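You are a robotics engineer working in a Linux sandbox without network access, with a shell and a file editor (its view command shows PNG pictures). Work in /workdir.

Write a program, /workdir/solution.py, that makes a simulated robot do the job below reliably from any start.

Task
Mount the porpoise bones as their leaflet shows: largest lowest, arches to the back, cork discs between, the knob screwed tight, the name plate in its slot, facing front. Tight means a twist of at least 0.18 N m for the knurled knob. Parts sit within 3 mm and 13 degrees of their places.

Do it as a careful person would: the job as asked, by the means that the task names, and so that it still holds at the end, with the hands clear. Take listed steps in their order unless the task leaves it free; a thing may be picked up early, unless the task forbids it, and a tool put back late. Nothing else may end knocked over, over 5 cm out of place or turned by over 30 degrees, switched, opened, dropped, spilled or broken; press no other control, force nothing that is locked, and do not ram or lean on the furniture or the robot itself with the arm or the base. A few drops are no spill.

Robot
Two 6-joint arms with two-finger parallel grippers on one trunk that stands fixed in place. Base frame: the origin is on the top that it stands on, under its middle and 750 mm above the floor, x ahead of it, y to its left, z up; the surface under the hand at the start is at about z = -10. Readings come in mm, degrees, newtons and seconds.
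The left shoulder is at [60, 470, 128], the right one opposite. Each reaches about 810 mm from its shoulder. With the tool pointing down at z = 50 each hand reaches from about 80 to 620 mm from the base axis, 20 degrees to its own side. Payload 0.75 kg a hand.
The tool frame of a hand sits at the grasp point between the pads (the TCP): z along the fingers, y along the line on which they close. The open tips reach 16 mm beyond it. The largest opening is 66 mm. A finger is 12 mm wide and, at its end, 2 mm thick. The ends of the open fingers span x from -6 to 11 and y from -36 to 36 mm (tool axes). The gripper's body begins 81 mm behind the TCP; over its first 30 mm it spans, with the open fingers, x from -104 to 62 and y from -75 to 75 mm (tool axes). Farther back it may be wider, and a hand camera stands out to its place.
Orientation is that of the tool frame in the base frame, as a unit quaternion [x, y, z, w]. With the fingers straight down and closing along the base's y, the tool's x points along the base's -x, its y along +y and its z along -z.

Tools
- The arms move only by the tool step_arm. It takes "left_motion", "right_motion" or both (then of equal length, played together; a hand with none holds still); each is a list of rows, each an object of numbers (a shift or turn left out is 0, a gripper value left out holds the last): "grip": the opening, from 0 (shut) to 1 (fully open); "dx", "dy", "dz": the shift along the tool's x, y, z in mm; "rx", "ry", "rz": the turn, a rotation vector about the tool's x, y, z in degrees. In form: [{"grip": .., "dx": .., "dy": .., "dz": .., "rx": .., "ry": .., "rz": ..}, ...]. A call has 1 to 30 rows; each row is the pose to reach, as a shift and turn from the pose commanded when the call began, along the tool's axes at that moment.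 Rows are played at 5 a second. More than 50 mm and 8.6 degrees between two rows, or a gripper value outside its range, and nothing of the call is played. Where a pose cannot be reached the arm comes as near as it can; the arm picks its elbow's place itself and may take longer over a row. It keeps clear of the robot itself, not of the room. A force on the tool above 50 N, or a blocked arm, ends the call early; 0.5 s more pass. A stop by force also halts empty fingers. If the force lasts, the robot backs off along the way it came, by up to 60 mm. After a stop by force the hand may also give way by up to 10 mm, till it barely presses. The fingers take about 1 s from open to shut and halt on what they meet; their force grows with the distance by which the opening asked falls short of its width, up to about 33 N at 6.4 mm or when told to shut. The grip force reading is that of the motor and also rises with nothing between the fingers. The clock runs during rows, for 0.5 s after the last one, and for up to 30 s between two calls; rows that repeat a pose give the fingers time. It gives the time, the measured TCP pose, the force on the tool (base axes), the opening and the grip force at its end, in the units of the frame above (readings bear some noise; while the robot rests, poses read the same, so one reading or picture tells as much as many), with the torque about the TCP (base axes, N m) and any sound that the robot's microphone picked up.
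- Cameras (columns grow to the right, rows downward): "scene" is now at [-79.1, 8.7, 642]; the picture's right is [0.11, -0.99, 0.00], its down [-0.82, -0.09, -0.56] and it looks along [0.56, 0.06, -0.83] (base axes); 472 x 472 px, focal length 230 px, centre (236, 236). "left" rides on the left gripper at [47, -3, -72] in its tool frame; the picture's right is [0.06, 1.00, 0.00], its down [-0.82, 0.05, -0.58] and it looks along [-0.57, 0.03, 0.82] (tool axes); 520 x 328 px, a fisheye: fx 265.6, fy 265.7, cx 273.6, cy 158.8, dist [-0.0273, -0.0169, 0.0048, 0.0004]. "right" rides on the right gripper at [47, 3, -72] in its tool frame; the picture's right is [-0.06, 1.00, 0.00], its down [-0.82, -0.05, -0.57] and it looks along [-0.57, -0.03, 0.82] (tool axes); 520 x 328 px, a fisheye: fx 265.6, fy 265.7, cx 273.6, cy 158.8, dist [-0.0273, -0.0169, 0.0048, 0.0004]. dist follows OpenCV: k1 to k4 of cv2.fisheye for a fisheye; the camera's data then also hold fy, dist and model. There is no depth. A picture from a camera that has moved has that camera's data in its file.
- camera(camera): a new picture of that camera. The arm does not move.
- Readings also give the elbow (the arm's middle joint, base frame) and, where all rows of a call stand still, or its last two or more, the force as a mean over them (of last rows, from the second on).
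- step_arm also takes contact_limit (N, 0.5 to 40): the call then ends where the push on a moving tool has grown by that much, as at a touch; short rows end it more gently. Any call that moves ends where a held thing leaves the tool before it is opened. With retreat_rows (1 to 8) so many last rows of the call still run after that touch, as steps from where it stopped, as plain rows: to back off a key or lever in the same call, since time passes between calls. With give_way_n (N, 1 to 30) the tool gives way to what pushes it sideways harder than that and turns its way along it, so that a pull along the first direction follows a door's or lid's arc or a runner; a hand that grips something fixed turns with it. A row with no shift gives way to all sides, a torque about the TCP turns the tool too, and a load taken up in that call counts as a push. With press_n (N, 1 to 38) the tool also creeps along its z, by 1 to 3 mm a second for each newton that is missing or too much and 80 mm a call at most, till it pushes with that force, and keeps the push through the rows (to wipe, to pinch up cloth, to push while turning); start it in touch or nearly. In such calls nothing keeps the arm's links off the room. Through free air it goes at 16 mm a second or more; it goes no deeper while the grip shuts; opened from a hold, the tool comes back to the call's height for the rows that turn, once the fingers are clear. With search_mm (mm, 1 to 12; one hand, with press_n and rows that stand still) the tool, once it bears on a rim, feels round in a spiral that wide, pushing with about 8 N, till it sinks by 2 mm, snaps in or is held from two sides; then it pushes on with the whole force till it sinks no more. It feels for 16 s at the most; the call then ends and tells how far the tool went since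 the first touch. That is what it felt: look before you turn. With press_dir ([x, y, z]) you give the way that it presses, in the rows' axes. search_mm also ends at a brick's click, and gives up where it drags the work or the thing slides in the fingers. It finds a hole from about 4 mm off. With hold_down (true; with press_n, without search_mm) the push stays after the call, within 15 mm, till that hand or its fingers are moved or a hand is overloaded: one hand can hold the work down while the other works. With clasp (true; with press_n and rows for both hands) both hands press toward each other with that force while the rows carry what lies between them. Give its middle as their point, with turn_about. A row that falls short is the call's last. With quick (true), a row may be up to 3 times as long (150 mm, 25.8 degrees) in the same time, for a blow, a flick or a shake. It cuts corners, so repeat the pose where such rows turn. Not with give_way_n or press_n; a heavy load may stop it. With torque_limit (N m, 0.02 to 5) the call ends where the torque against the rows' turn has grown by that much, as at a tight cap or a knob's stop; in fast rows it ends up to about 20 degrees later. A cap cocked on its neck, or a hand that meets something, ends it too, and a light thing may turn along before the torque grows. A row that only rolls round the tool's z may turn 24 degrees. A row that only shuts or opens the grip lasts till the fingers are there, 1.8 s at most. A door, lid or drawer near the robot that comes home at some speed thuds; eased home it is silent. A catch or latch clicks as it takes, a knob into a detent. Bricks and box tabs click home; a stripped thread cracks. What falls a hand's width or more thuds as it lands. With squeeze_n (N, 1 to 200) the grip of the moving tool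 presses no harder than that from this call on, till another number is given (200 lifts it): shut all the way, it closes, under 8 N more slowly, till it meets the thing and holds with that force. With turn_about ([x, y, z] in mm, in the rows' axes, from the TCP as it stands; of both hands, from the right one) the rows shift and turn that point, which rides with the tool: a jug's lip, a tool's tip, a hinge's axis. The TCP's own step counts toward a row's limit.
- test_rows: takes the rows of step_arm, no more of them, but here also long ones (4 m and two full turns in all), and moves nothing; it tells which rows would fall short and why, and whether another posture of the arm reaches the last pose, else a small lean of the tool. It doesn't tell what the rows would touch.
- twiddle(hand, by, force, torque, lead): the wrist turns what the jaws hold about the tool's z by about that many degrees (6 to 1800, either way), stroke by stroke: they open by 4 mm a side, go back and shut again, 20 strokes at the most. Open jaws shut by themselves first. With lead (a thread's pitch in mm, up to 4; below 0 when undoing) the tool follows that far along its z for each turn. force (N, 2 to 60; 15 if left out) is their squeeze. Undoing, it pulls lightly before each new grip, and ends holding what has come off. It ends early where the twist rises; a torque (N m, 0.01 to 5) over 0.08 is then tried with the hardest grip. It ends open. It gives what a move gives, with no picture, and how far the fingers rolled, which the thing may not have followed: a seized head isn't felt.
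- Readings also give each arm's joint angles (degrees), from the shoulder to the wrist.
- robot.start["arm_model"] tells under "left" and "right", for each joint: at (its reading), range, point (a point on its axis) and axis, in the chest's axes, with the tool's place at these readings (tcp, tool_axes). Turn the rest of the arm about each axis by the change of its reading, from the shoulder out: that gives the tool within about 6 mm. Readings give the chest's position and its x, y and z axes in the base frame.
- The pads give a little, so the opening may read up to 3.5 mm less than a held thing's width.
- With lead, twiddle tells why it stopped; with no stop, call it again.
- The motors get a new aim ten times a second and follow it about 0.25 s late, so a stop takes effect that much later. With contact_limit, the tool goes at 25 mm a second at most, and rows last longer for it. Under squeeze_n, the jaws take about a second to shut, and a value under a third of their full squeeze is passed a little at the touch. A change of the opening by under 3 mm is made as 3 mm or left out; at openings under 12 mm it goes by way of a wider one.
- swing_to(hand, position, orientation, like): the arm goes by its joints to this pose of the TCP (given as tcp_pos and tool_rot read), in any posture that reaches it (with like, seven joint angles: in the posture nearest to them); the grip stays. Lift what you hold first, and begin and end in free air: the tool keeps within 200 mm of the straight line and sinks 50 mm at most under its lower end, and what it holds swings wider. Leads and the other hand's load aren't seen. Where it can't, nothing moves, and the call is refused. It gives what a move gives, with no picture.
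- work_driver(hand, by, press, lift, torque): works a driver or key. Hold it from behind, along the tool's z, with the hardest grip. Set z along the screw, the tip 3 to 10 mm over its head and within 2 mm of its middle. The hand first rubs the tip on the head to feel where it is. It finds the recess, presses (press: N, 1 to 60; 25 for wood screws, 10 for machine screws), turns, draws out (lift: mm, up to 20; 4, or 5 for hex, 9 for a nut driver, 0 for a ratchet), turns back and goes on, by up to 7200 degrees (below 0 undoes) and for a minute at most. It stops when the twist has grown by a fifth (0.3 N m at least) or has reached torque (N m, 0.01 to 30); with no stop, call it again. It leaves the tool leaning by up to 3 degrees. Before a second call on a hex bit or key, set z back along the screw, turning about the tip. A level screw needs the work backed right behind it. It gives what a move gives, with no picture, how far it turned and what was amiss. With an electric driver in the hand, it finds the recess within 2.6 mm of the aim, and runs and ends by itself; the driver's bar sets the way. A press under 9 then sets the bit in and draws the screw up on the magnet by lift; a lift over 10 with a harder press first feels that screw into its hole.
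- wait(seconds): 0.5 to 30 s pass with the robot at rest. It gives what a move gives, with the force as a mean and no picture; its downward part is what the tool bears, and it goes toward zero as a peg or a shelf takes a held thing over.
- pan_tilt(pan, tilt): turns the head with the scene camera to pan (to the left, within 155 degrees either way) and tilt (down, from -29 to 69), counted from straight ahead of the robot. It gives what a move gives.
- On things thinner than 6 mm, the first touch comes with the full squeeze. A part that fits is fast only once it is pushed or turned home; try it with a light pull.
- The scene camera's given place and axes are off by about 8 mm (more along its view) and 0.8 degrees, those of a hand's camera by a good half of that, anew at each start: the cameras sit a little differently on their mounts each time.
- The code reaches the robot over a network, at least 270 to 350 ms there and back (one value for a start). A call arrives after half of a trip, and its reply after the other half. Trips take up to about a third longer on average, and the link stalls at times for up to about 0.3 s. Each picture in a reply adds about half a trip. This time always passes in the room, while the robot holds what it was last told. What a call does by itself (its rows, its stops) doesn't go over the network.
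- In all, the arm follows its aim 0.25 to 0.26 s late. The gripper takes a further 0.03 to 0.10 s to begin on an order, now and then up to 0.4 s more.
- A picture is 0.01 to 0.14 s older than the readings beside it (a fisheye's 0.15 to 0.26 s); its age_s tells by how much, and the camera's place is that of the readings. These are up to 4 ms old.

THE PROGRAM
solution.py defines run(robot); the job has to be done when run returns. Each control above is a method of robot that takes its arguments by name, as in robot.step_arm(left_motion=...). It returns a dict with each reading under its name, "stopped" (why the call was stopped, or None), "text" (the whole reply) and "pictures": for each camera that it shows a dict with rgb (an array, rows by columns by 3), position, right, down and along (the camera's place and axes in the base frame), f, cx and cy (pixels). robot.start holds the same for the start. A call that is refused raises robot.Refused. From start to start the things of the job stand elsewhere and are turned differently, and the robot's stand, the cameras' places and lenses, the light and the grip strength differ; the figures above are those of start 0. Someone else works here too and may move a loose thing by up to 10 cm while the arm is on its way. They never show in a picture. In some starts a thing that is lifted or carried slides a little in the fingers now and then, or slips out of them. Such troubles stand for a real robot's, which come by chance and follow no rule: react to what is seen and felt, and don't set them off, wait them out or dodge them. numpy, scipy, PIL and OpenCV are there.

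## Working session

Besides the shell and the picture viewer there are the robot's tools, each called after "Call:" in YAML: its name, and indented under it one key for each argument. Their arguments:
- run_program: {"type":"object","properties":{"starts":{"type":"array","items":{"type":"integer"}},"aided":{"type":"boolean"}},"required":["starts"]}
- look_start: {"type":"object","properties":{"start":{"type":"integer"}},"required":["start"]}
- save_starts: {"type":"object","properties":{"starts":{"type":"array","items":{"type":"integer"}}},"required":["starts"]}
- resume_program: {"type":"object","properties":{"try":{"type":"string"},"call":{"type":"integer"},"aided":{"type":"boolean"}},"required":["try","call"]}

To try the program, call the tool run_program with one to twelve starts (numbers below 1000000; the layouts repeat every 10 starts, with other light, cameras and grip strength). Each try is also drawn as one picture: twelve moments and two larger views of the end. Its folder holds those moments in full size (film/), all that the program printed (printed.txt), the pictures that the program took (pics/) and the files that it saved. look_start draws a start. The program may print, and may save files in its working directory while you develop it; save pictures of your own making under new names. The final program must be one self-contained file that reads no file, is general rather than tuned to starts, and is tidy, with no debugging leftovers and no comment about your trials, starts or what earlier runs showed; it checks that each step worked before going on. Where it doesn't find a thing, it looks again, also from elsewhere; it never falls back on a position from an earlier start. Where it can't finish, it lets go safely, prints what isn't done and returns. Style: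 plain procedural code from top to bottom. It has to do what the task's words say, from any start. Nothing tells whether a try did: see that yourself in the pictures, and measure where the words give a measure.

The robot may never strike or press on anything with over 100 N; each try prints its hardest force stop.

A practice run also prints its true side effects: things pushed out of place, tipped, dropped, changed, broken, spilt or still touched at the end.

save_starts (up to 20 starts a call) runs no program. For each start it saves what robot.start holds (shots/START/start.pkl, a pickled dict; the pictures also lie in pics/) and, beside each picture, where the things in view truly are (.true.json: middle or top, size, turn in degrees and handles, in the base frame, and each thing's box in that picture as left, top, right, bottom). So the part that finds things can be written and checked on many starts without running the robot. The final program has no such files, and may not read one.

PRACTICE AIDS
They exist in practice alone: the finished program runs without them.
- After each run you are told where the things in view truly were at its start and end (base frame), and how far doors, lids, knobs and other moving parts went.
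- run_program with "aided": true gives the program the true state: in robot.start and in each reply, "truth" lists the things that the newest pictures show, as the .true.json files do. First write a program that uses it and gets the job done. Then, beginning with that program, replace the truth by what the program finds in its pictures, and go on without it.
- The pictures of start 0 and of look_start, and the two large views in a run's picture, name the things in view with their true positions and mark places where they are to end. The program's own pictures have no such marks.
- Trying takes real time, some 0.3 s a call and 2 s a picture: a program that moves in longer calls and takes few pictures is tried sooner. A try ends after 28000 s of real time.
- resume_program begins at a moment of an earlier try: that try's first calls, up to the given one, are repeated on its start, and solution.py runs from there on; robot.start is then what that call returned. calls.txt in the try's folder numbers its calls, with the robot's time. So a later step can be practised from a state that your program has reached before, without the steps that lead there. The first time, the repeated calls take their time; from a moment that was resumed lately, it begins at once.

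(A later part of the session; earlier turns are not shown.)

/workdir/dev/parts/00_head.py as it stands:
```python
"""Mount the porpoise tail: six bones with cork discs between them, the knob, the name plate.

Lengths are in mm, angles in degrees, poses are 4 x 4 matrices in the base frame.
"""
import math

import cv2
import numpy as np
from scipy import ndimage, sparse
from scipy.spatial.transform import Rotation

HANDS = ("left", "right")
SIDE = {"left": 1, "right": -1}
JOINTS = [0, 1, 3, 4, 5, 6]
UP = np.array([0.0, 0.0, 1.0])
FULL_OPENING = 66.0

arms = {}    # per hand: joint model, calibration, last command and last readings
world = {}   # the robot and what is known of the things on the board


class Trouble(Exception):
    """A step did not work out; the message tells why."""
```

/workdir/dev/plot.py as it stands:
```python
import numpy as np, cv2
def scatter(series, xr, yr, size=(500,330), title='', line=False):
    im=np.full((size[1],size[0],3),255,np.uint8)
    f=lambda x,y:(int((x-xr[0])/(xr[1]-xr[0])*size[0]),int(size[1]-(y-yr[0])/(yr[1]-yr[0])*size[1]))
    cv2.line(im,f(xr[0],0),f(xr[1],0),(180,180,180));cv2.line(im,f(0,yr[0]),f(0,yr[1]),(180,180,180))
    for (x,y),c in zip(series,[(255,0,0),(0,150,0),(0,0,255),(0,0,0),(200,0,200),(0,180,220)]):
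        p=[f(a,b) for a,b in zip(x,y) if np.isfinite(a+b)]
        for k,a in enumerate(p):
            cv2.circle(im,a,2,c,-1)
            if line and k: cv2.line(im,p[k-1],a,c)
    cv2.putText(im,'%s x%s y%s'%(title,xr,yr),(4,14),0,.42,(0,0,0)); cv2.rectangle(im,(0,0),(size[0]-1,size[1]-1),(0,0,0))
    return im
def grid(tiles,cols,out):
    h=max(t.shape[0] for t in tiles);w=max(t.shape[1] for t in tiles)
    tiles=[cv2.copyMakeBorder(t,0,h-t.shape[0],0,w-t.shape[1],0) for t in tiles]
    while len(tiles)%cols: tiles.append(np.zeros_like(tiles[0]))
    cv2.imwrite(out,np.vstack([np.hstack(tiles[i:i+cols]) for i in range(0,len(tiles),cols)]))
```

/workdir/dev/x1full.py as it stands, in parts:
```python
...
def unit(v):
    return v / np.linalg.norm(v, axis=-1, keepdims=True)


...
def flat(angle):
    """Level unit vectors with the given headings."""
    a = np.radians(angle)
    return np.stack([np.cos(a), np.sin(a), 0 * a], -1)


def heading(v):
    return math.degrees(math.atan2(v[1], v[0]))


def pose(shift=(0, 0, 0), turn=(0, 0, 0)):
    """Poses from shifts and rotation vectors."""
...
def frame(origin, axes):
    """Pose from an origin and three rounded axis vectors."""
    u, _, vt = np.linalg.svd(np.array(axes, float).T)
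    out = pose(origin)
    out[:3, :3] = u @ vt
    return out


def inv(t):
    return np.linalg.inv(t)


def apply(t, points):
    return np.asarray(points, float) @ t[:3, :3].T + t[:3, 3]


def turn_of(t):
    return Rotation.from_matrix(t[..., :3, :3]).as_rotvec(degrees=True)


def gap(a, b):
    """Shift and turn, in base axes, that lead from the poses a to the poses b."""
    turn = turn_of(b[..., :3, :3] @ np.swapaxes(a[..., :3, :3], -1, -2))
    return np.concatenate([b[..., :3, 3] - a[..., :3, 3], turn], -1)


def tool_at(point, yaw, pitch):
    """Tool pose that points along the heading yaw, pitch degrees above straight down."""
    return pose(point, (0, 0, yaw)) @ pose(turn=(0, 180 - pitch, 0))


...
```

```bash
cd /workdir/dev/parts; cat > 20_kin.py <<'E'

# ---------------------------------------------------------------- arm model

def links(hand, q):
    """Motions of the six links from the model's posture to the joint readings q."""
    arm = arms[hand]
    steps = pose(turn=arm["axis"] * (np.asarray(q) - arm["at"])[..., None])
    steps[..., :3, 3] = arm["point"] - (steps[..., :3, :3] @ arm["point"][..., None])[..., 0]
    for j in range(1, 6):
        steps[..., j, :, :] = steps[..., j - 1, :, :] @ steps[..., j, :, :]
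    return steps


def read_pose(hand, q):
    """The tool pose that the robot reports at the joint readings q."""
    return links(hand, q)[..., 5, :, :] @ arms[hand]["tcp"]


def tool_pose(hand, q=None):
    """The calibrated tool pose at the joint readings q, by default the present ones."""
    arm = arms[hand]
    return read_pose(hand, (arm["q"] if q is None else q) + arm["offset"])


def joint_lines(hand, q):
    """A point on each joint's axis, and the axis."""
    arm, t = arms[hand], links(hand, q)
    axis = (t[..., :3, :3] @ arm["axis"][..., None])[..., 0]
    return (t[..., :3, :3] @ arm["point"][..., None])[..., 0] + t[..., :3, 3], axis


def solve(hand, goal, q):
    """Joint readings near q at which the robot reports the goal pose."""
    q = np.array(q, float)
    for _ in range(12):
        t = read_pose(hand, q + np.vstack([np.zeros(6), np.eye(6) * 0.01]))
        error = gap(t[0], goal)
        if np.abs(error).max() < 0.003:
            break
        jac = gap(t[0], t[1:]) / 0.01
        q += np.linalg.solve(jac @ jac.T + 1e-5 * np.eye(6), jac @ error)
    return q


def posture(hand, goal):
    """Joint readings that truly put the tool at the goal; None if the arm cannot do it well."""
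    arm = arms[hand]
    wrist = apply(goal, [0, 0, -199.8]) - arm["point"][1]
    upper, lower, crank = 305.8, 300.0, 11.3
    cos_bend = (wrist @ wrist - upper ** 2 - lower ** 2) / (2 * upper * lower)
    if abs(cos_bend) > 0.985:
        return None
    bend = math.acos(cos_bend)
    lean = (math.atan2(math.hypot(wrist[0], wrist[1]), wrist[2])
            - math.atan2(lower * math.sin(bend), upper + lower * cos_bend))
    q = np.array([-SIDE[hand] * heading(wrist), math.degrees(lean) - crank,
                  math.degrees(bend) + crank, 0, 0, 0])
    straight = read_pose(hand, q)
    axes = joint_lines(hand, q)[1] @ straight[:3, :3]
    r = (inv(straight) @ goal)[:3, :3]
    sign = np.sign(axes[4, 1])
    q[3] = heading(sign * r[:2, 2]) * np.sign(axes[3, 2])
    q[4] = math.degrees(math.acos(np.clip(r[2, 2], -1, 1)))
    q[5] = heading(sign * r[2, :2] * [-1, 1]) * np.sign(axes[5, 2])
    if q[4] < 14 or abs(q[3]) > 100:
        return None
    q = solve(hand, goal, q) - arm["offset"]
    inside = (q > arm["range"][:, 0] + 3).all() and (q < arm["range"][:, 1] - 3).all()
    return q if inside else None


def lag(hand, q):
    """How far each joint rests off its command by weight, and the half width of its friction."""
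    points, axes = joint_lines(hand, q)
    palm = (read_pose(hand, q) @ [-10, 0, -110, 1])[..., :3]
    load = 0
    for mass, place, last in ((0.6, points[..., 2, :], 1), (0.6, points[..., 4, :], 2), (0.7, palm, 5)):
        moment = np.cross(UP, place[..., None, :] - points) * axes
        load = load + mass * moment.sum(-1) * (np.arange(6) <= last) / 1000
    droop = load * [0, -1.4, -1.6, -6, -5, 0]
    return droop, np.abs(load) * 0.9 + [0.26, 0.11, 0.13, 0.13, 0.12, 0.2]

E
cat > 30_clear.py <<'E'

# ---------------------------------------------------------------- keeping clear of things

# The hand as tapered blocks in the tool frame. Each end: z, x from, x to, |y| from, |y| to.
# The first two blocks are a finger and move outward as the hand opens.
HAND_BLOCKS = np.array([
    [[-45, -23, 33, 0, 24], [16, -3, 9, 0, 2.5]],
    [[-81, -25, 33, -6, 36], [-45, -23, 33, 0, 30]],
    [[-150, -27, 27, -1, 76], [-81, -27, 27, -1, 76]],
    [[-96, 20, 63, -1, 20], [-60, 30, 63, -1, 20]],
    [[-114, -106, -63, -1, 22], [-96, -104, -100, -1, 22]],
    [[-145, -112, -20, -1, 22], [-114, -106, -63, -1, 22]],
    [[-230, -35, 35, -1, 40], [-125, -35, 35, -1, 40]]], float)


def hand_blocks(opening):
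    blocks = HAND_BLOCKS.copy()
    blocks[:2, :, 3:] += opening / 2
    return blocks


def block_corners(blocks):
    return np.array([[end[x], side * end[y], end[0]] for side in (1, -1)
                     for end in blocks.reshape(-1, 5) for x in (1, 2) for y in (3, 4)])


def ring(radius, z, count=24):
    return flat(np.arange(count) * 360 / count) * radius + UP * z


def grid(xs, ys, zs):
    return np.stack(np.meshgrid(xs, ys, zs, indexing="ij"), -1).reshape(-1, 3).astype(float)


def robot_points():
    """The camera mast and the feet of the two arms."""
    mast = [ring(56 if z <= 70 else 42 if z <= 140 else 28, z, 20) for z in range(-10, 400, 20)]
    feet = [ring(65, z, 20) + arms[hand]["point"][0] * [1, 1, 0] for hand in HANDS for z in range(20, 160, 20)]
    plates = grid(np.arange(0, 161, 10), [-400, -370, 370, 400], [10])
    return np.vstack(mast + feet + [plates])


def obstacles(*but):
    """Points on everything that stands around, but for the things named."""
    return np.vstack([world["fixed points"]] + [
        apply(thing["pose"], thing["points"]) for thing in world["things"]
        if thing["pose"] is not None and not any(thing is other for other in but)])


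def room(tool, opening, points):
    """The distance between the hand and the nearest of the points, 60 mm at the most."""
    p = apply(inv(tool), points)
    p[:, 1] = np.abs(p[:, 1])
    p = p[(p[:, 2] < 76) & (p[:, 2] > -290) & (p[:, 1] < 136) & (np.abs(p[:, 0] + 25) < 150)]
    if not len(p):
        return 60.0
    rear, front = hand_blocks(opening).transpose(1, 0, 2)[:, :, None, :]
    share = np.clip((p[:, 2] - rear[..., 0]) / (front[..., 0] - rear[..., 0]), 0, 1)
    cut = rear + share[..., None] * (front - rear)
    square = (cut[..., 0] - p[:, 2]) ** 2
    for k in (0, 1):
        square += (np.clip(p[:, k], cut[..., 2 * k + 1], cut[..., 2 * k + 2]) - p[:, k]) ** 2
    return min(60.0, math.sqrt(square.min()))


def path_room(hand, path, points):
    """For each posture of a path, the room left round the hand, the forearm and what is held."""
    arm, out = arms[hand], []
    corners = block_corners(hand_blocks(arm["width"]))
    held = arm["held"]
    tree = cKDTree(points) if held else None
    for tool, joints in zip(tool_pose(hand, path), joint_lines(hand, path + arm["offset"])[0]):
        forearm = joints[4] - joints[2]
        along = np.clip((points - joints[2]) @ forearm / (forearm @ forearm), 0.3, 1)
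        free = min(room(tool, arm["width"], points), apply(tool, corners)[:, 2].min() - world["floor"],
                   np.linalg.norm(points - joints[2] - along[:, None] * forearm, axis=1).min() - 40)
        if held:
            carried = apply(tool @ held["in hand"], held["points"])
            free = min(free, tree.query(carried)[0].min(), carried[:, 2].min() - world["floor"])
        out.append(free)
    return np.array(out)

E
cat > 40_move.py <<'E'

# ---------------------------------------------------------------- moving

def note(reply):
    """Keep the readings of a reply."""
    for hand in HANDS:
        arm = arms[hand]
        told = pose(reply[hand + "_tcp_pos"], Rotation.from_quat(reply[hand + "_tool_rot"]).as_rotvec(degrees=True))
        arm["q"] = solve(hand, told, np.array(reply[hand + "_joint angles"])[JOINTS])
        arm["width"] = reply[hand + "_gripper_width"]
    return reply


def begin(robot):
    start = robot.start
    chest = np.array(start["chest position"])
    for hand in HANDS:
        model, picture = start["arm_model"][hand], start["pictures"][hand]
        tcp = frame(chest + model["tcp"], model["tool_axes"])
        mount = inv(tcp) @ told_camera(picture)
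        arms[hand] = {"at": np.array(model["at"])[JOINTS], "range": np.array(model["range"])[JOINTS],
                      "axis": unit(np.array(model["axis"])[JOINTS]), "tcp": tcp,
                      "point": np.array(model["point"])[JOINTS] + chest, "told mount": mount,
                      "mount": mount, "offset": np.zeros(6), "trim": np.zeros(6), "held": None}
    note(start)
    for hand in HANDS:
        arms[hand]["aim"] = arms[hand]["q"] + lag(hand, arms[hand]["q"])[0]
    world.update({"robot": robot, "things": [], "floor": 0.0, "fixed points": robot_points()})


def rest_here(hand):
    """Command the arm to where it stands, so that its command is known again."""
    arm = arms[hand]
    arm["aim"] = arm["q"] + lag(hand, arm["q"])[0]
    arm["trim"] = np.zeros(6)
    t = read_pose(hand, arm["aim"])
    try:
        note(world["robot"].swing_to(hand=hand, position=t[:3, 3].tolist(),
                                     orientation=Rotation.from_matrix(t[:3, :3]).as_quat().tolist(),
                                     like=np.insert(arm["aim"], 2, 0).tolist()))
    except world["robot"].Refused:
        arm["aim"] = arm["q"].copy()


def play(hand, aims, grip=None, **options):
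    """Command the joint postures, one row each. Raises Trouble if the robot stops short."""
    arm = arms[hand]
    for first in range(0, len(aims), 30):
        part = aims[first:first + 30]
        steps = inv(read_pose(hand, arm["aim"])) @ read_pose(hand, part)
        rows = [dict(zip(("dx", "dy", "dz", "rx", "ry", "rz"), row.tolist()))
                for row in np.hstack([steps[:, :3, 3], turn_of(steps)]).round(5)]
        if grip is not None:
            rows = [dict(row, grip=grip) for row in rows]
        reply = note(world["robot"].step_arm(**{hand + "_motion": rows}, **options))
        arm["aim"] = part[-1]
        if reply["stopped"] or "out of reach" in reply["text"]:
            rest_here(hand)
            raise Trouble(f"the {hand} arm stopped: {reply['stopped'] or 'out of reach'}")
    return reply


def set_opening(hand, width, squeeze=8):
    """Open or shut the fingers; returns the opening reached."""
    grip = float(np.clip(width / FULL_OPENING, 0, 1))
    play(hand, np.tile(arms[hand]["aim"], (3, 1)), grip, squeeze_n=squeeze)
    return arms[hand]["width"]


def spaced(hand, corners, step):
    """Postures along straight joint moves through the corners, about step mm apart at the tool."""
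    path = [corners[0][None]]
    for a, b in zip(corners, corners[1:]):
        tools = read_pose(hand, np.linspace(a, b, 9))
        moves = gap(tools[:-1], tools[1:])
        longest = max(np.linalg.norm(moves[:, :3], axis=1).max(), 5 * np.linalg.norm(moves[:, 3:], axis=1).max())
        path.append(np.linspace(a, b, 2 + int(8 * longest / step))[1:])
    return np.vstack(path)


def follow(hand, corners, step):
    """Move through the postures, leading each joint by its droop and its friction."""
    arm = arms[hand]
    path = spaced(hand, [arm["q"]] + list(corners), step)
    if len(path) > 3:
        path = np.insert(path, [1, -1], [0.6 * path[0] + 0.4 * path[1], 0.4 * path[-2] + 0.6 * path[-1]], axis=0)
    way = np.diff(path, axis=0)
    way[-1] = path[-1] - path[max(-4, -len(path))]
    droop, friction = lag(hand, path[1:])
    play(hand, path[1:] + droop + arm["trim"] + friction * np.clip(way / 0.06, -1, 1))


def settle(hand, goal, tolerance=0.8, tries=7):
    """In free air, aim again and again until the tool is at the goal."""
    arm, q = arms[hand], posture(hand, goal)
    if q is None:
        raise Trouble(f"the {hand} hand cannot reach its place")
    for attempt in range(tries):
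        error = gap(tool_pose(hand), goal)
        if np.linalg.norm(error[:3]) < tolerance * (1 + attempt / 6) and np.linalg.norm(error[3:]) < 0.8:
            break
        follow(hand, [q], 12)
        arm["trim"] = np.clip(arm["trim"] + 0.35 * (q - arm["q"]), -0.5, 0.5)


def slide(hand, goal, step=10):
    """Move the tool in a straight line; returns the shift by which it falls short."""
    start = tool_pose(hand)
    move = gap(start, goal)
    corners = []
    for share in np.linspace(0, 1, 2 + int(max(np.linalg.norm(move[:3]) / 15, np.linalg.norm(move[3:]) / 6)))[1:]:
        t = pose(turn=move[3:] * share) @ start
        t[:3, 3] = start[:3, 3] + move[:3] * share
        corners.append(posture(hand, t))
    if any(q is None for q in corners):
        raise Trouble(f"the {hand} hand cannot reach its place")
    follow(hand, corners, step)
    return goal[:3, 3] - tool_pose(hand)[:3, 3]


def home(hand):
    return tool_at((170, 400 * SIDE[hand], 270), -30 * SIDE[hand], 20)


def detour(hand, q, height, back):
    """A posture like q with the tool at least that high and drawn back toward the shoulder."""
    t = tool_pose(hand, q)
    t[2, 3] = max(t[2, 3], height)
    inward = unit((arms[hand]["point"][0] - t[:3, 3]) * [1, 1, 0])
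    for extra in (0, 25, 50, 100):
        found = posture(hand, pose(inward * (back + extra)) @ t)
        if found is not None:
            return found
    return q


def travel(hand, goal, step=32):
    """Move to the goal by the first of several ways that keeps well clear of everything."""
    arm, end = arms[hand], posture(hand, goal)
    if end is None:
        raise Trouble(f"the {hand} hand cannot reach its place")
    start, points = arm["q"], obstacles()
    ways = [[]]
    for back in (0, 70, 140):
        for height in (80, 140, 210, 280):
            a, b = detour(hand, start, height, back), detour(hand, end, height, back)
            first, last = detour(hand, start, 80, 0), detour(hand, end, 80, 0)
            ways += [[a], [b], [a, b], [first, a, b, last]]
    ways += [[detour(hand, start, height, back), posture(hand, home(hand)), detour(hand, end, height, back)]
             for height in (140, 280) for back in (0, 70)]
    at_ends = path_room(hand, np.array([start, end]), points)
    best, best_way = -np.inf, None
    for way in ways:
        path = spaced(hand, [start] + way + [end], 14)
        steps = np.arange(len(path))
        wanted = np.minimum(20, np.minimum(at_ends[0] - 3 + steps, at_ends[1] - 3 + steps[::-1]))
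        spare = (path_room(hand, path, points) - np.maximum(wanted, 1))[1:].min()
        if spare > best:
            best, best_way = spare, way
        if best >= 0:
            break
    if best < -10:
        raise Trouble(f"the {hand} hand has no free way")
    arm["trim"] *= 0.5
    follow(hand, best_way + [end], step)
    if np.linalg.norm(gap(tool_pose(hand), goal)[:3]) > 20:
        rest_here(hand)
        raise Trouble(f"the {hand} hand did not get to its place")

E
cat > 50_see.py <<'E'

# ---------------------------------------------------------------- pictures

def told_camera(picture):
    return frame(picture["position"], [picture["right"], picture["down"], picture["along"]])


def look(hand):
    """A picture of the hand's camera, with the joint readings and the opening at that moment."""
    arm = arms[hand]
    picture = world["robot"].camera(camera=hand)["pictures"][hand]
    q = solve(hand, told_camera(picture) @ inv(arm["told mount"]), arm["q"])
    return {"hand": hand, "q": q, "width": arm["width"], "rgb": np.ascontiguousarray(picture["rgb"]),
            "focus": np.array([picture["f"], picture["fy"]]), "centre": np.array([picture["cx"], picture["cy"]]),
            "lens": np.append(picture["dist"][::-1], 1)}


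def camera_of(view):
    return tool_pose(view["hand"], view["q"]) @ arms[view["hand"]]["mount"]


def pixels(view, points):
    """Where points, given in the camera's axes, lie in the picture."""
    radius = np.hypot(points[..., :1], points[..., 1:2]) + 1e-9
    angle = np.minimum(np.arctan2(radius, points[..., 2:]), 1.45)
    return points[..., :2] / radius * angle * np.polyval(view["lens"], angle ** 2) * view["focus"] + view["centre"]


def rays(view, uv):
    """Directions of pixels in the camera's axes."""
    xy = (uv - view["centre"]) / view["focus"]
    angle = radius = np.linalg.norm(xy, axis=-1, keepdims=True) + 1e-9
    for _ in range(8):
        angle = radius / np.polyval(view["lens"], angle ** 2)
    return np.concatenate([xy / radius * np.sin(angle), np.cos(angle)], -1)


def sample(image, uv, blend=cv2.INTER_LINEAR):
    return cv2.remap(image, uv.astype(np.float32), None, blend)


def clear_part(view):
    """Mask of the pixels that show the room, not the fingers or the lens's rim."""
    if "clear" not in view:
        mask = np.zeros(view["rgb"].shape[:2], np.uint8)
        cv2.circle(mask, tuple(int(v) for v in view["centre"]), 268, 1, -1)
        corners = np.array([[9, 0, 16.5], [9, 2.5, 16.5], [-2.5, 0, 16.5], [-22, 1, -45], [-24, 1, -81],
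                            [20, 24, -22], [24, 40, -45], [30, 0, -45], [30, 0, -70]]) + [0, view["width"] / 2, 0]
        share = np.linspace(0, 1, 8)[:, None, None, None]
        points = (corners * share + corners[:, None] * (1 - share)).reshape(-1, 3)
        for side in (1, -1):
            uv = pixels(view, apply(inv(arms[view["hand"]]["mount"]), points * [1, side, 1]))
            cv2.fillConvexPoly(mask, cv2.convexHull(uv.round().astype(np.int32)), 0)
        view["clear"] = mask
    return view["clear"]

E
cat > 60_calib.py <<'E'

# ---------------------------------------------------------------- calibration

def matched_rays(views):
    """For features seen in two pictures: the pictures' numbers and the two rays."""
    sift, spots = cv2.SIFT_create(1000, contrastThreshold=0.015), []
    for view in views:
        keys, marks = sift.detectAndCompute(cv2.cvtColor(view["rgb"], cv2.COLOR_RGB2GRAY), None)
        uv = np.array([key.pt for key in keys]) - 0.25
        spots.append((uv, rays(view, uv), np.sqrt(marks / marks.sum(1, keepdims=True)), camera_of(view)[:3, 2]))
    found = []
    for i, (uv_a, rays_a, marks_a, along_a) in enumerate(spots):
        for j, (uv_b, rays_b, marks_b, along_b) in enumerate(spots[:i]):
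            if along_a @ along_b < 0.3:
                continue
            likeness = marks_a @ marks_b.T
            best, top = likeness.argmax(1), np.partition(likeness, -2, axis=1)[:, -2:]
            good = (1 - top[:, 1] < 0.55 * (1 - top[:, 0])) & (likeness.argmax(0)[best] == np.arange(len(best)))
            good &= np.linalg.norm(uv_a - uv_b[best], axis=1) > 3
            if good.sum() >= 8:
                found.append(np.hstack([np.tile([i, j], (good.sum(), 1)), rays_a[good], rays_b[best[good]]]))
    if not found:
        raise Trouble("the pictures have nothing in common")
    return np.vstack(found)


def calibrate(views, matches, prior, spread, x, scales):
    """Fit each arm's joint offsets and camera mount so that the matched rays meet."""
    pair = matches[:, :2].astype(int)
    readings = np.array([view["q"] for view in views])
    owner = np.array([view["hand"] for view in views])

    def misses(values):
        cameras = np.zeros((len(views), 4, 4))
        for hand, v in zip(HANDS, values.reshape(2, 12)):
            arm = arms[hand]
            arm["offset"], arm["mount"] = v[:6].copy(), pose(v[6:9]) @ arm["told mount"] @ pose(turn=v[9:])
            cameras[owner == hand] = tool_pose(hand, readings[owner == hand]) @ arm["mount"]
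        a = np.einsum("nij,nj->ni", cameras[pair[:, 0], :3, :3], matches[:, 2:5])
        b = np.einsum("nij,nj->ni", cameras[pair[:, 1], :3, :3], matches[:, 5:8])
        base = cameras[pair[:, 1], :3, 3] - cameras[pair[:, 0], :3, 3]
        across_a, across_b = np.cross(base, a), np.cross(base, b)
        return 265 * (across_a * b).sum(1) / np.sqrt((across_a ** 2 + across_b ** 2).sum(1) + 1e-6)

    for scale in scales:
        miss = misses(x)
        jac = np.array([misses(x + nudge) - miss for nudge in np.eye(24) * 1e-3]) / 1e-3
        weight = 0.05 / (scale * (1 + (miss / scale) ** 2)) ** 2
        x = x - np.linalg.solve((jac * weight) @ jac.T + np.diag(spread ** -2.0),
                                jac @ (weight * miss) + (x - prior) / spread ** 2)
    return x, (np.abs(misses(x)) < 0.7).mean()

E
sed -i 's/^from scipy import ndimage, sparse$/from scipy import ndimage\nfrom scipy.spatial import cKDTree/' 00_head.py
cd /workdir; cat > dev/lib.py <<'E'
import glob,pickle,json,sys,time,os
_src=''.join(open(f).read() for f in sorted(glob.glob('/workdir/dev/parts/*.py')))
open('/workdir/dev/_all.py','w').write(_src)
exec(compile(_src,'/workdir/dev/_all.py','exec'))
np.set_printoptions(precision=2,suppress=True,linewidth=200)
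from plot import scatter, grid as tiles
class Fake: pass
def truth(st):
    return json.load(open('/workdir/shots/%d/pics/000_scene.true.json'%st))['things']
def load_log(f):
    D=pickle.load(open(f,'rb')); r=Fake(); r.start=D['start']; begin(r)
    V=[]
    for e in D['log']:
        note(e['reply']); r.camera=lambda camera,e=e:{'pictures':{camera:e['pic']}}
        v=look(e['hand']); v['tag']=e.get('tag'); V.append(v)
    return V
SPREAD=np.tile([1.5]*3+[2.5]*3+[5]*3+[.7]*3,2)
def full_calib(V):
    M=matched_rays(V)
    return calibrate(V,M,np.zeros(24),SPREAD,np.zeros(24),(25,15,10,7,5,3,2,1.4,1,.7,.5,.5,.5))
E
cat > dev/t2.py <<'E'
from lib import *
V=load_log('runs/009_start2/log.pkl')
t=time.time(); x,sh=full_calib(V); print(x.reshape(2,12),sh,time.time()-t)
rng=np.random.default_rng(0)
for hand in HANDS:
    t=time.time(); n=0
    for v in V:
        if v['hand']==hand:
            q=posture(hand,tool_pose(hand,v['q'])); n+=1
            if q is None or abs(q-v['q']).max()>.01: print('bad',hand,q,v['q'])
    print((time.time()-t)/n)
T=[]
for v in (V[0],V[8],V[26],V[34]):
    im=v['rgb'][...,::-1].copy(); m=clear_part(v); im=(255*(im/255)**.6).astype(np.uint8)
    im[(m-cv2.erode(m,np.ones((3,3))))>0]=(0,0,255)
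    for p in pixels(v,apply(inv(camera_of(v)),robot_points())): cv2.circle(im,tuple(p.round().astype(int)),1,(0,255,255))
    T.append(cv2.resize(im[::-1,::-1],None,fx=1.5,fy=1.5))
tiles(T,2,'v/m1.png')
E
python3 dev/t2.py
```

```text
[[-1.69 -0.03 -0.35  3.44  1.92 -1.03  0.58 -3.6  -0.98 -0.04  0.21  0.32]
 [ 0.95  0.1  -0.07 -1.78 -0.88 -1.31  1.54  4.33 -2.26 -0.29  0.06 -0.17]] 0.508551008253212 6.210626840591431
0.0004972036068256085
0.0004622202653151292
```

View /workdir/v/m1.png

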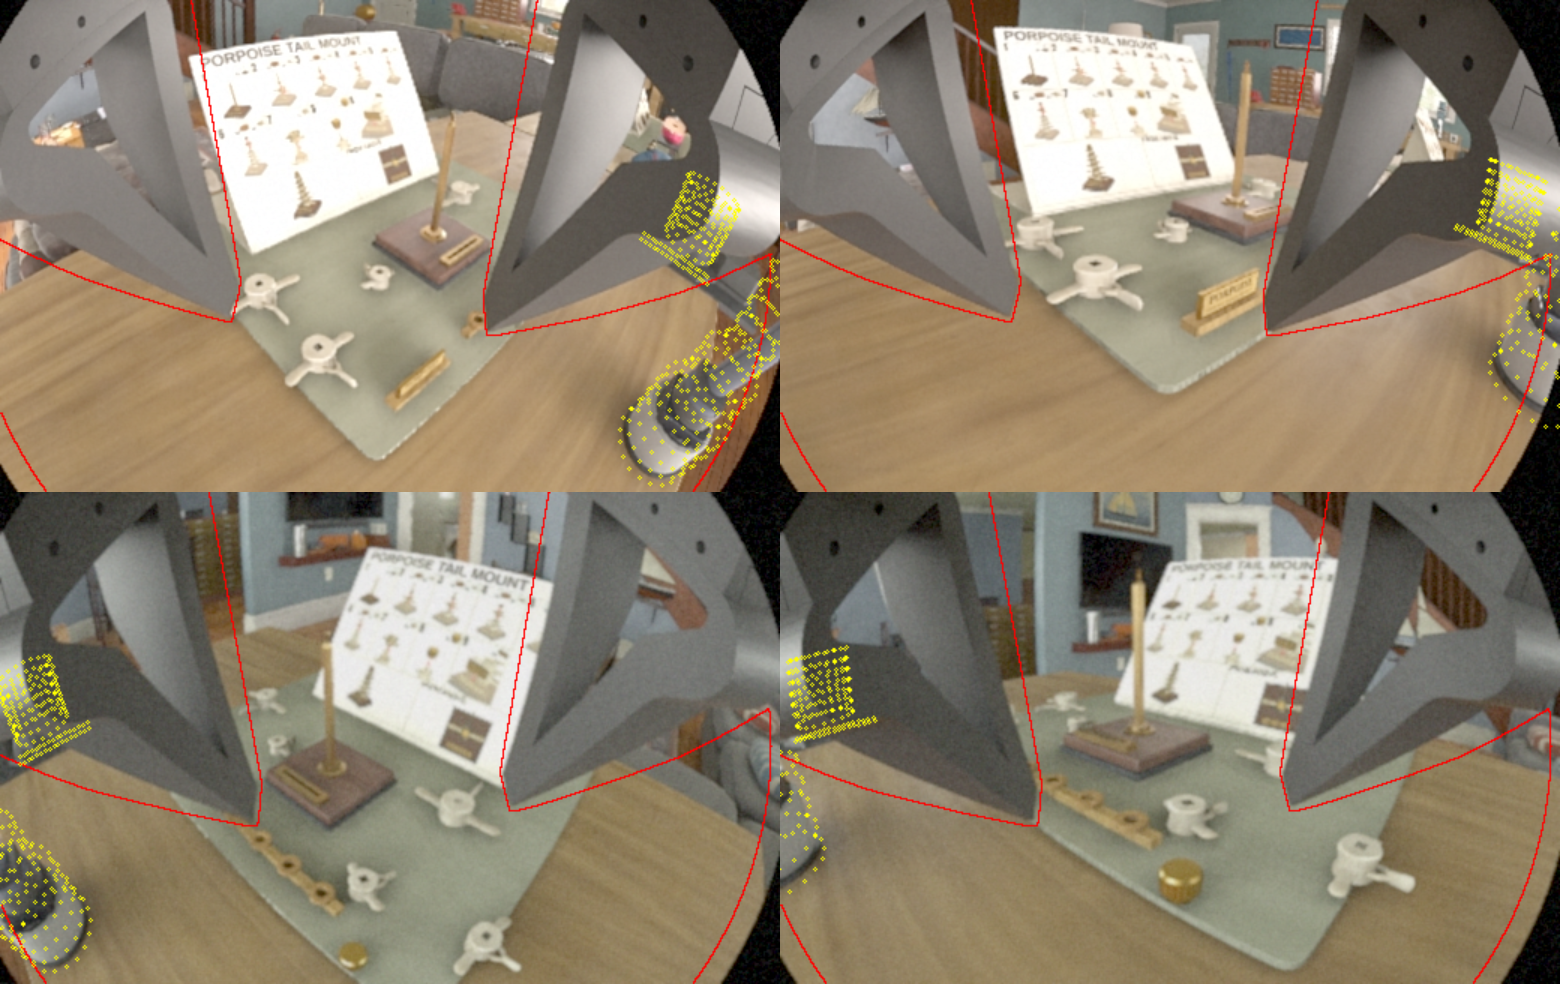

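```bash
cd /workdir; cat > dev/x2.py <<'E'

import pickle
SURVEY = [(150, 330, 270, 0, -10), (280, 330, 260, 10, -10), (400, 350, 285, 80, 0), (300, 200, 275, 20, 0),
          (230, 90, 275, 0, 0), (140, 140, 275, 20, -5), (180, 160, 280, 100, 10), (220, 120, 290, 70, 35),
          (280, 80, 300, 45, 35), (210, 40, 290, 10, 15), (200, 280, 280, 45, 20), (200, 250, 230, 60, 50),
          (160, 230, 220, -20, 25), (160, 260, 130, 10, 30), (190, 280, 130, 45, 35), (280, 300, 130, 80, 30),
          (250, 280, 130, 120, 0), (250, 280, 130, 50, 0), (250, 280, 130, -20, 0), (160, 260, 200, 0, -15)]
def run(robot):
    begin(robot)
    seen = {}
    def keep(reply):
        for t in reply.get("truth", []):
            seen[(t["name"], round(t["centre"][1]/20))] = t
    keep(robot.start)
    views = []
    def shot(hand, tag):
        v = look(hand); v["tag"] = tag; views.append(v)
    for hand in HANDS:
        follow(hand, [arms[hand]["q"] + [0, -6, 0, 0, 0, 0], posture(hand, home(hand))], 32)
        rest_here(hand)
    keep(robot.camera(camera="scene"))
    for hand in HANDS:
        s = SIDE[hand]
        for x, y, z, yaw, pitch in SURVEY:
            g = tool_at((x, s*y, z), -s*yaw, pitch)
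            if posture(hand, g) is None: print("skip", x,y,z); continue
            travel(hand, g); shot(hand, "survey")
        travel(hand, home(hand))
    spread = np.tile([1.5]*3+[2.5]*3+[5]*3+[.7]*3, 2)
    x, share = calibrate(views, matched_rays(views), np.zeros(24), spread, np.zeros(24), (25,15,10,7,5,3,2,1.4,1,.7,.5,.5,.5))
    print(x.round(2), share)
    T = list(seen.values())
    for t in T:
        if "board" in t["name"]: continue
        sx, sy, sz = t["size"]; z0 = t["foot_top_z"][0]
        P = pose(t["centre"][:2]+[z0], (0,0,t["yaw"]+90))
        if "stand" in t["name"]:
            pts = np.vstack([grid(np.linspace(-sy/2,sy/2,12), np.linspace(-sx/2,sx/2,12), [35]), grid([-5,5],[-5,5],np.arange(30,sz+1,5))]); stand = (P, sz)
        elif "leaflet" in t["name"]:
            pts = grid([0], np.linspace(-sx/2,sx/2,30), np.linspace(0,sz,20)); pts[:,0] = -sy/2*(1-pts[:,2]/sz)
        else: pts = grid(np.linspace(-sy/2,sy/2,6), np.linspace(-sx/2,sx/2,8), [sz+3])
        world["things"].append({"pose": P, "points": pts})
    def visit(hand, tag, goals, most):
        n = 0
        for g in goals:
            q = posture(hand, g)
            if q is None or n >= most or path_room(hand, q[None], obstacles())[0] < 10: continue
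            try: travel(hand, g)
            except Trouble as e: print(tag, e); continue
            shot(hand, tag); n += 1
        print(hand, tag, n)
    for hand in HANDS:
        s = SIDE[hand]
        for t in T:
            c = np.array(t["centre"], float); c[2] = t["foot_top_z"][1]
            if any(w in t["name"] for w in ("board","leaflet","stand")) or s*(c[1]-stand[0][1,3]) < 0: continue
            nat = heading(c - arms[hand]["point"][0])
            goals = [tool_at(c+flat(nat+a)*f+UP*h, nat+a, p) for a,p,h,f in ((0,0,45,0),(-70,0,45,0),(70,0,45,0),(140*-s,0,45,0),(140*s,0,45,0),(45*s,32,36,0),(0,32,36,0),(-45*s,32,36,0),(0,-15,55,0),(20,45,45,-40))]
            visit(hand, t["name"]+str(t["centre"]), goals, 4 if "disc" in t["name"] else 10)
        P, H = stand; tip = apply(P, [0,0,H]); yaw = heading(P[:3,0])
        visit(hand, "tip", [tool_at(tip+flat(yaw-s*a)*f+UP*h, yaw-s*a, p) for a,p,h,f in ((45,32,40,0),(45,32,30,-40),(15,32,30,-20),(75,32,30,-20),(45,48,-10,-45),(85,48,-10,-45),(10,48,-10,-45),(50,15,32,-20))], 8)
        visit(hand, "base", [tool_at(apply(P,[0,0,0])+flat(yaw-s*a)*f+UP*h, yaw-s*a, p) for a,p,h,f in ((0,30,80,-70),(45,30,75,-60),(90,30,75,-60),(90,45,65,-110),(20,45,65,-110),(30,5,130,-90))], 8)
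        travel(hand, home(hand))
        travel(hand, tool_at((200, s*260, 200), -s*10, 45))
        for w in (45, 25, 4, 66):
            set_opening(hand, w); shot(hand, "opening")
        travel(hand, home(hand))
    pickle.dump(dict(start=robot.start, views=views, x=x, truth=T), open("log.pkl","wb"))
E
cat dev/parts/*.py dev/x2.py > solution.py
```

```text
(no output)
```

Call:
run_program:
  starts: [10,18,3]
  aided: true

```text
start 10: the program ran to its end; ended at 872 s after 369 calls; force stops 0; side effects: none; picture: runs/011_start10/film.png
truly, at the start (base frame, mm): largest vertebra middle [414.0, -162.0, 8.0], turned -84.0 degrees; cork disc middle [191.0, 98.0, 7.0], turned -88.0 degrees; second largest vertebra middle [395.0, 231.0, 8.0], turned -94.0 degrees; cork disc middle [193.0, 50.0, 7.0], turned -88.0 degrees; third largest vertebra middle [261.0, 284.0, 7.0], turned -144.0 degrees; cork disc middle [195.0, 2.0, 7.0], turned -88.0 degrees; third smallest vertebra middle [293.0, -224.0, 7.0], turned -123.0 degrees; cork disc middle [197.0, -47.0, 7.0], turned -88.0 degrees; second smallest vertebra middle [302.0, -75.0, 6.0], turned -81.0 degrees; cork disc middle [199.0, -95.0, 7.0], turned -88.0 degrees; smallest vertebra middle [325.0, 137.0, 6.0], turned -93.0 degrees; name plate middle [182.0, 205.0, 9.0], turned -88.0 degrees; knurled knob middle [193.0, -164.0, 6.0], turned -33.0 degrees; bone display stand middle [320.0, 31.0, 95.0], turned -88.0 degrees; tail bone project board middle [407.0, 35.0, -3.0], turned -88.0 degrees; tail bone leaflet middle [558.0, 41.0, 122.0], turned -88.0 degrees
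truly, at the end (base frame, mm): largest vertebra middle [414.0, -162.0, 8.0], turned -84.0 degrees; cork disc middle [191.0, 98.0, 7.0], turned -88.0 degrees; second largest vertebra middle [395.0, 231.0, 8.0], turned -94.0 degrees; cork disc middle [193.0, 50.0, 7.0], turned -88.0 degrees; third largest vertebra middle [261.0, 284.0, 7.0], turned -144.0 degrees; cork disc middle [195.0, 2.0, 7.0], turned -88.0 degrees; third smallest vertebra middle [293.0, -224.0, 7.0], turned -123.0 degrees; cork disc middle [197.0, -47.0, 7.0], turned -88.0 degrees; second smallest vertebra middle [302.0, -75.0, 6.0], turned -81.0 degrees; cork disc middle [199.0, -95.0, 7.0], turned -88.0 degrees; smallest vertebra middle [325.0, 137.0, 6.0], turned -93.0 degrees; name plate middle [182.0, 205.0, 9.0], turned -88.0 degrees; knurled knob middle [193.0, -164.0, 6.0], turned -33.0 degrees
[ 0.29  0.2  -0.05 -1.74  1.44  1.71 -6.05 -0.13  2.22  0.15  0.33  0.07
  0.87  0.35 -0.25 -1.13 -0.33  0.71  1.15 -2.04 -3.5  -0.27 -0.07  0.06] 0.562228855721393
left cork disc[191.0, 98.0, 7.0] 4
left second largest vertebra[395.0, 231.0, 8.0] 9
left cork disc[193.0, 50.0, 7.0] 4
left third largest vertebra[261.0, 284.0, 7.0] 10
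left smallest vertebra[325.0, 137.0, 6.0] 9
left name plate[182.0, 205.0, 9.0] 10
left tip 8
left base 6
right largest vertebra[414.0, -162.0, 8.0] 9
right cork disc[195.0, 2.0, 7.0] 4
right third smallest vertebra[293.0, -224.0, 7.0] 9
right cork disc[197.0, -47.0, 7.0] 4
right second smallest vertebra[302.0, -75.0, 6.0] 9
right cork disc[199.0, -95.0, 7.0] 4
right knurled knob[193.0, -164.0, 6.0] 9
right tip 8
right base 6

start 18: the program ran to its end; ended at 900 s after 369 calls; force stops 0; side effects: none; picture: runs/011_start18/film.png
truly, at the start (base frame, mm): largest vertebra middle [417.0, -325.0, 15.0], turned -90.0 degrees; cork disc middle [205.0, -9.0, 14.0], turned -94.0 degrees; second largest vertebra middle [447.0, 111.0, 15.0], turned -100.0 degrees; cork disc middle [201.0, -62.0, 14.0], turned -94.0 degrees; third largest vertebra middle [329.0, 126.0, 14.0], turned -171.0 degrees; cork disc middle [197.0, -116.0, 14.0], turned -94.0 degrees; third smallest vertebra middle [284.0, -379.0, 14.0], turned -106.0 degrees; cork disc middle [193.0, -170.0, 14.0], turned -94.0 degrees; second smallest vertebra middle [305.0, -214.0, 13.0], turned -87.0 degrees; cork disc middle [189.0, -223.0, 14.0], turned -94.0 degrees; smallest vertebra middle [357.0, 17.0, 13.0], turned -99.0 degrees; name plate middle [209.0, 110.0, 17.0], turned -94.0 degrees; knurled knob middle [183.0, -288.0, 13.0], turned 40.0 degrees; bone display stand middle [339.0, -100.0, 112.0], turned -94.0 degrees; tail bone project board middle [435.0, -107.0, 4.0], turned -94.0 degrees; tail bone leaflet middle [603.0, -120.0, 128.0], turned -94.0 degrees
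truly, at the end (base frame, mm): largest vertebra middle [417.0, -325.0, 15.0], turned -90.0 degrees; cork disc middle [205.0, -9.0, 14.0], turned -94.0 degrees; second largest vertebra middle [447.0, 111.0, 15.0], turned -100.0 degrees; cork disc middle [201.0, -62.0, 14.0], turned -94.0 degrees; third largest vertebra middle [329.0, 126.0, 14.0], turned -171.0 degrees; cork disc middle [197.0, -116.0, 14.0], turned -94.0 degrees; third smallest vertebra middle [284.0, -379.0, 14.0], turned -106.0 degrees; cork disc middle [193.0, -170.0, 14.0], turned -94.0 degrees; second smallest vertebra middle [305.0, -214.0, 13.0], turned -87.0 degrees; cork disc middle [189.0, -223.0, 14.0], turned -94.0 degrees; smallest vertebra middle [357.0, 17.0, 13.0], turned -99.0 degrees; name plate middle [209.0, 110.0, 17.0], turned -94.0 degrees; knurled knob middle [183.0, -288.0, 13.0], turned 40.0 degrees; bone display stand middle [339.0, -100.0, 112.0], turned -94.0 degrees
[ 0.29  0.13 -0.58 -2.24  2.38  0.1  -0.11  1.97  2.02 -0.54 -0.29 -0.25
  0.71  0.01 -0.6  -0.4  -0.29  2.53  2.85  0.01 -4.79  0.57 -0.47 -0.08] 0.5576160253867513
left cork disc[205.0, -9.0, 14.0] 4
left second largest vertebra[447.0, 111.0, 15.0] 10
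left cork disc[201.0, -62.0, 14.0] 4
left third largest vertebra[329.0, 126.0, 14.0] 10
left smallest vertebra[357.0, 17.0, 13.0] 9
left name plate[209.0, 110.0, 17.0] 10
left tip 5
left base 6
right largest vertebra[417.0, -325.0, 15.0] 9
right cork disc[197.0, -116.0, 14.0] 4
right third smallest vertebra[284.0, -379.0, 14.0] 10
right cork disc[193.0, -170.0, 14.0] 4
right second smallest vertebra[305.0, -214.0, 13.0] 10
right cork disc[189.0, -223.0, 14.0] 4
right knurled knob[183.0, -288.0, 13.0] 9
right tip 8
right base 6

start 3: the program ran to its end; ended at 836 s after 368 calls; force stops 0; side effects: none; picture: runs/011_start3/film.png
truly, at the start (base frame, mm): largest vertebra middle [363.0, -323.0, 9.0], turned -92.0 degrees; cork disc middle [158.0, 18.0, 10.0], turned -89.0 degrees; second largest vertebra middle [357.0, 141.0, 11.0], turned -95.0 degrees; cork disc middle [159.0, -29.0, 10.0], turned -89.0 degrees; third largest vertebra middle [243.0, 228.0, 7.0], turned 73.0 degrees; cork disc middle [160.0, -75.0, 10.0], turned -89.0 degrees; third smallest vertebra middle [199.0, -328.0, 6.0], turned -5.0 degrees; cork disc middle [161.0, -122.0, 10.0], turned -89.0 degrees; second smallest vertebra middle [328.0, -204.0, 10.0], turned 99.0 degrees; cork disc middle [162.0, -169.0, 10.0], turned -89.0 degrees; smallest vertebra middle [210.0, 113.0, 9.0], turned -105.0 degrees; name plate middle [152.0, 121.0, 13.0], turned -89.0 degrees; knurled knob middle [155.0, -260.0, 10.0], turned -76.0 degrees; bone display stand middle [281.0, -50.0, 95.0], turned -89.0 degrees; tail bone leaflet middle [508.0, -44.0, 127.0], turned -89.0 degrees; tail bone project board middle [365.0, -48.0, 1.0], turned -89.0 degrees
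truly, at the end (base frame, mm): largest vertebra middle [363.0, -323.0, 9.0], turned -92.0 degrees; cork disc middle [158.0, 18.0, 10.0], turned -89.0 degrees; second largest vertebra middle [357.0, 141.0, 11.0], turned -95.0 degrees; cork disc middle [159.0, -29.0, 10.0], turned -89.0 degrees; third largest vertebra middle [243.0, 228.0, 7.0], turned 73.0 degrees; cork disc middle [160.0, -75.0, 10.0], turned -89.0 degrees; third smallest vertebra middle [199.0, -328.0, 6.0], turned -5.0 degrees; cork disc middle [161.0, -122.0, 10.0], turned -89.0 degrees; second smallest vertebra middle [328.0, -204.0, 10.0], turned 99.0 degrees; cork disc middle [162.0, -169.0, 10.0], turned -89.0 degrees; smallest vertebra middle [210.0, 113.0, 9.0], turned -105.0 degrees; name plate middle [152.0, 121.0, 13.0], turned -89.0 degrees; knurled knob middle [155.0, -260.0, 10.0], turned -76.0 degrees; bone display stand middle [281.0, -50.0, 95.0], turned -89.0 degrees
[ 0.03  0.45 -0.25  1.23 -1.68  1.77  1.99 -2.5   0.45 -0.02  0.3   0.09
  0.81  0.54  0.36 -3.64 -0.86 -0.83 -6.17 -2.17  2.81 -0.13  0.04 -0.02] 0.594973525244239
left cork disc[158.0, 18.0, 10.0] 4
left second largest vertebra[357.0, 141.0, 11.0] 8
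left cork disc[159.0, -29.0, 10.0] 4
left third largest vertebra[243.0, 228.0, 7.0] 10
left smallest vertebra[210.0, 113.0, 9.0] 10
left name plate[152.0, 121.0, 13.0] 10
left tip 8
left base 5
right largest vertebra[363.0, -323.0, 9.0] 9
right cork disc[160.0, -75.0, 10.0] 4
right third smallest vertebra[199.0, -328.0, 6.0] 9
right cork disc[161.0, -122.0, 10.0] 4
right second smallest vertebra[328.0, -204.0, 10.0] 10
right cork disc[162.0, -169.0, 10.0] 4
right knurled knob[155.0, -260.0, 10.0] 9
right tip 8
right base 6
```

```bash
cd /workdir; cat >> dev/lib.py <<'E'
def load2(f, recal=True):
    D=pickle.load(open(f,'rb')); r=Fake(); r.start=D['start']; begin(r); V=D['views']
    x=D['x']
    if recal:
        if os.path.exists(f+'.x.npy'): x=np.load(f+'.x.npy')
        else:
            setx(x); W=[v for v in V if v['tag']=='survey']+[v for v in V if v['tag'] not in('survey','opening')][::3]
            x=calibrate(W,matched_rays(W),np.zeros(24),SPREAD,x,(2,1,.7,.5,.5,.5))[0]; np.save(f+'.x.npy',x); print((x-D['x']).reshape(2,12))
    setx(x)
    return V,D['truth']
def setx(x):
    for hand,v in zip(HANDS,x.reshape(2,12)):
        arm=arms[hand]; arm['offset'],arm['mount']=v[:6].copy(),pose(v[6:9])@arm['told mount']@pose(turn=v[9:])
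def proj(v,P): return pixels(v,apply(inv(camera_of(v)),P))
def zoom(v,centre,size,scale,pts=(),gamma=.8,cam=None):
    """upright crop round a world point; pts = list of (world points, bgr)"""
    cam=camera_of(v) if cam is None else cam
    pr=lambda P: pixels(v,apply(inv(cam),P))
    c=pr(centre); w,h=size
    A=np.array([[-scale,0,w/2+scale*c[0]],[0,-scale,h/2+scale*c[1]]])
    im=cv2.warpAffine((255*(v['rgb'][...,::-1]/255)**gamma).astype(np.uint8),A,(w,h),flags=cv2.INTER_CUBIC)
    for P,col in pts:
        for p in (pr(P) if np.shape(P)[-1]==3 else np.array(P)).reshape(-1,2)@A[:,:2].T+A[:,2]:
            if np.isfinite(p).all() and abs(p).max()<5000: cv2.circle(im,(int(p[0]*4),int(p[1]*4)),4,col,-1,cv2.LINE_AA,2)
    return im
def top_of(t): return np.array(t['centre'][:2]+[t['foot_top_z'][1]],float)
E
cat > dev/t3.py <<'E'
from lib import *
for st in (18,3,10): V,T=load2('runs/011_start%d/log.pkl'%st)
stand=[t for t in T if 'stand' in t['name']][0]; tip=top_of(stand)
out=[]
for v in [v for v in V if v['tag']=='tip'][8:16]: out.append(zoom(v,tip-[0,0,8],(390,390),4))
for v in [v for v in V if v['tag']=='base'][::3]: out.append(zoom(v,tip*[1,1,0]+[-20,0,25],(390,390),1.4))
tiles(out,4,'v/m1.png')
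E
python3 dev/t3.py
```

```text
[[-0.02  0.06 -0.09 -0.01  0.04 -0.    0.28 -0.38  0.19 -0.03  0.01  0.01]
 [ 0.03 -0.   -0.06 -0.01  0.05 -0.01 -0.03  0.01 -0.14  0.01  0.01  0.  ]]
[[-0.01 -0.01 -0.02  0.    0.01 -0.    0.15 -0.21  0.02 -0.    0.01  0.01]
 [ 0.02 -0.01 -0.05  0.02  0.08 -0.03 -0.   -0.49  0.13 -0.03  0.03  0.03]]
[[ 0.02  0.03 -0.04 -0.01  0.02  0.    0.1  -0.14  0.02  0.    0.01  0.01]
 [-0.01 -0.03 -0.01  0.01  0.02 -0.07 -0.14 -0.58 -0.14  0.05  0.06  0.05]]
```

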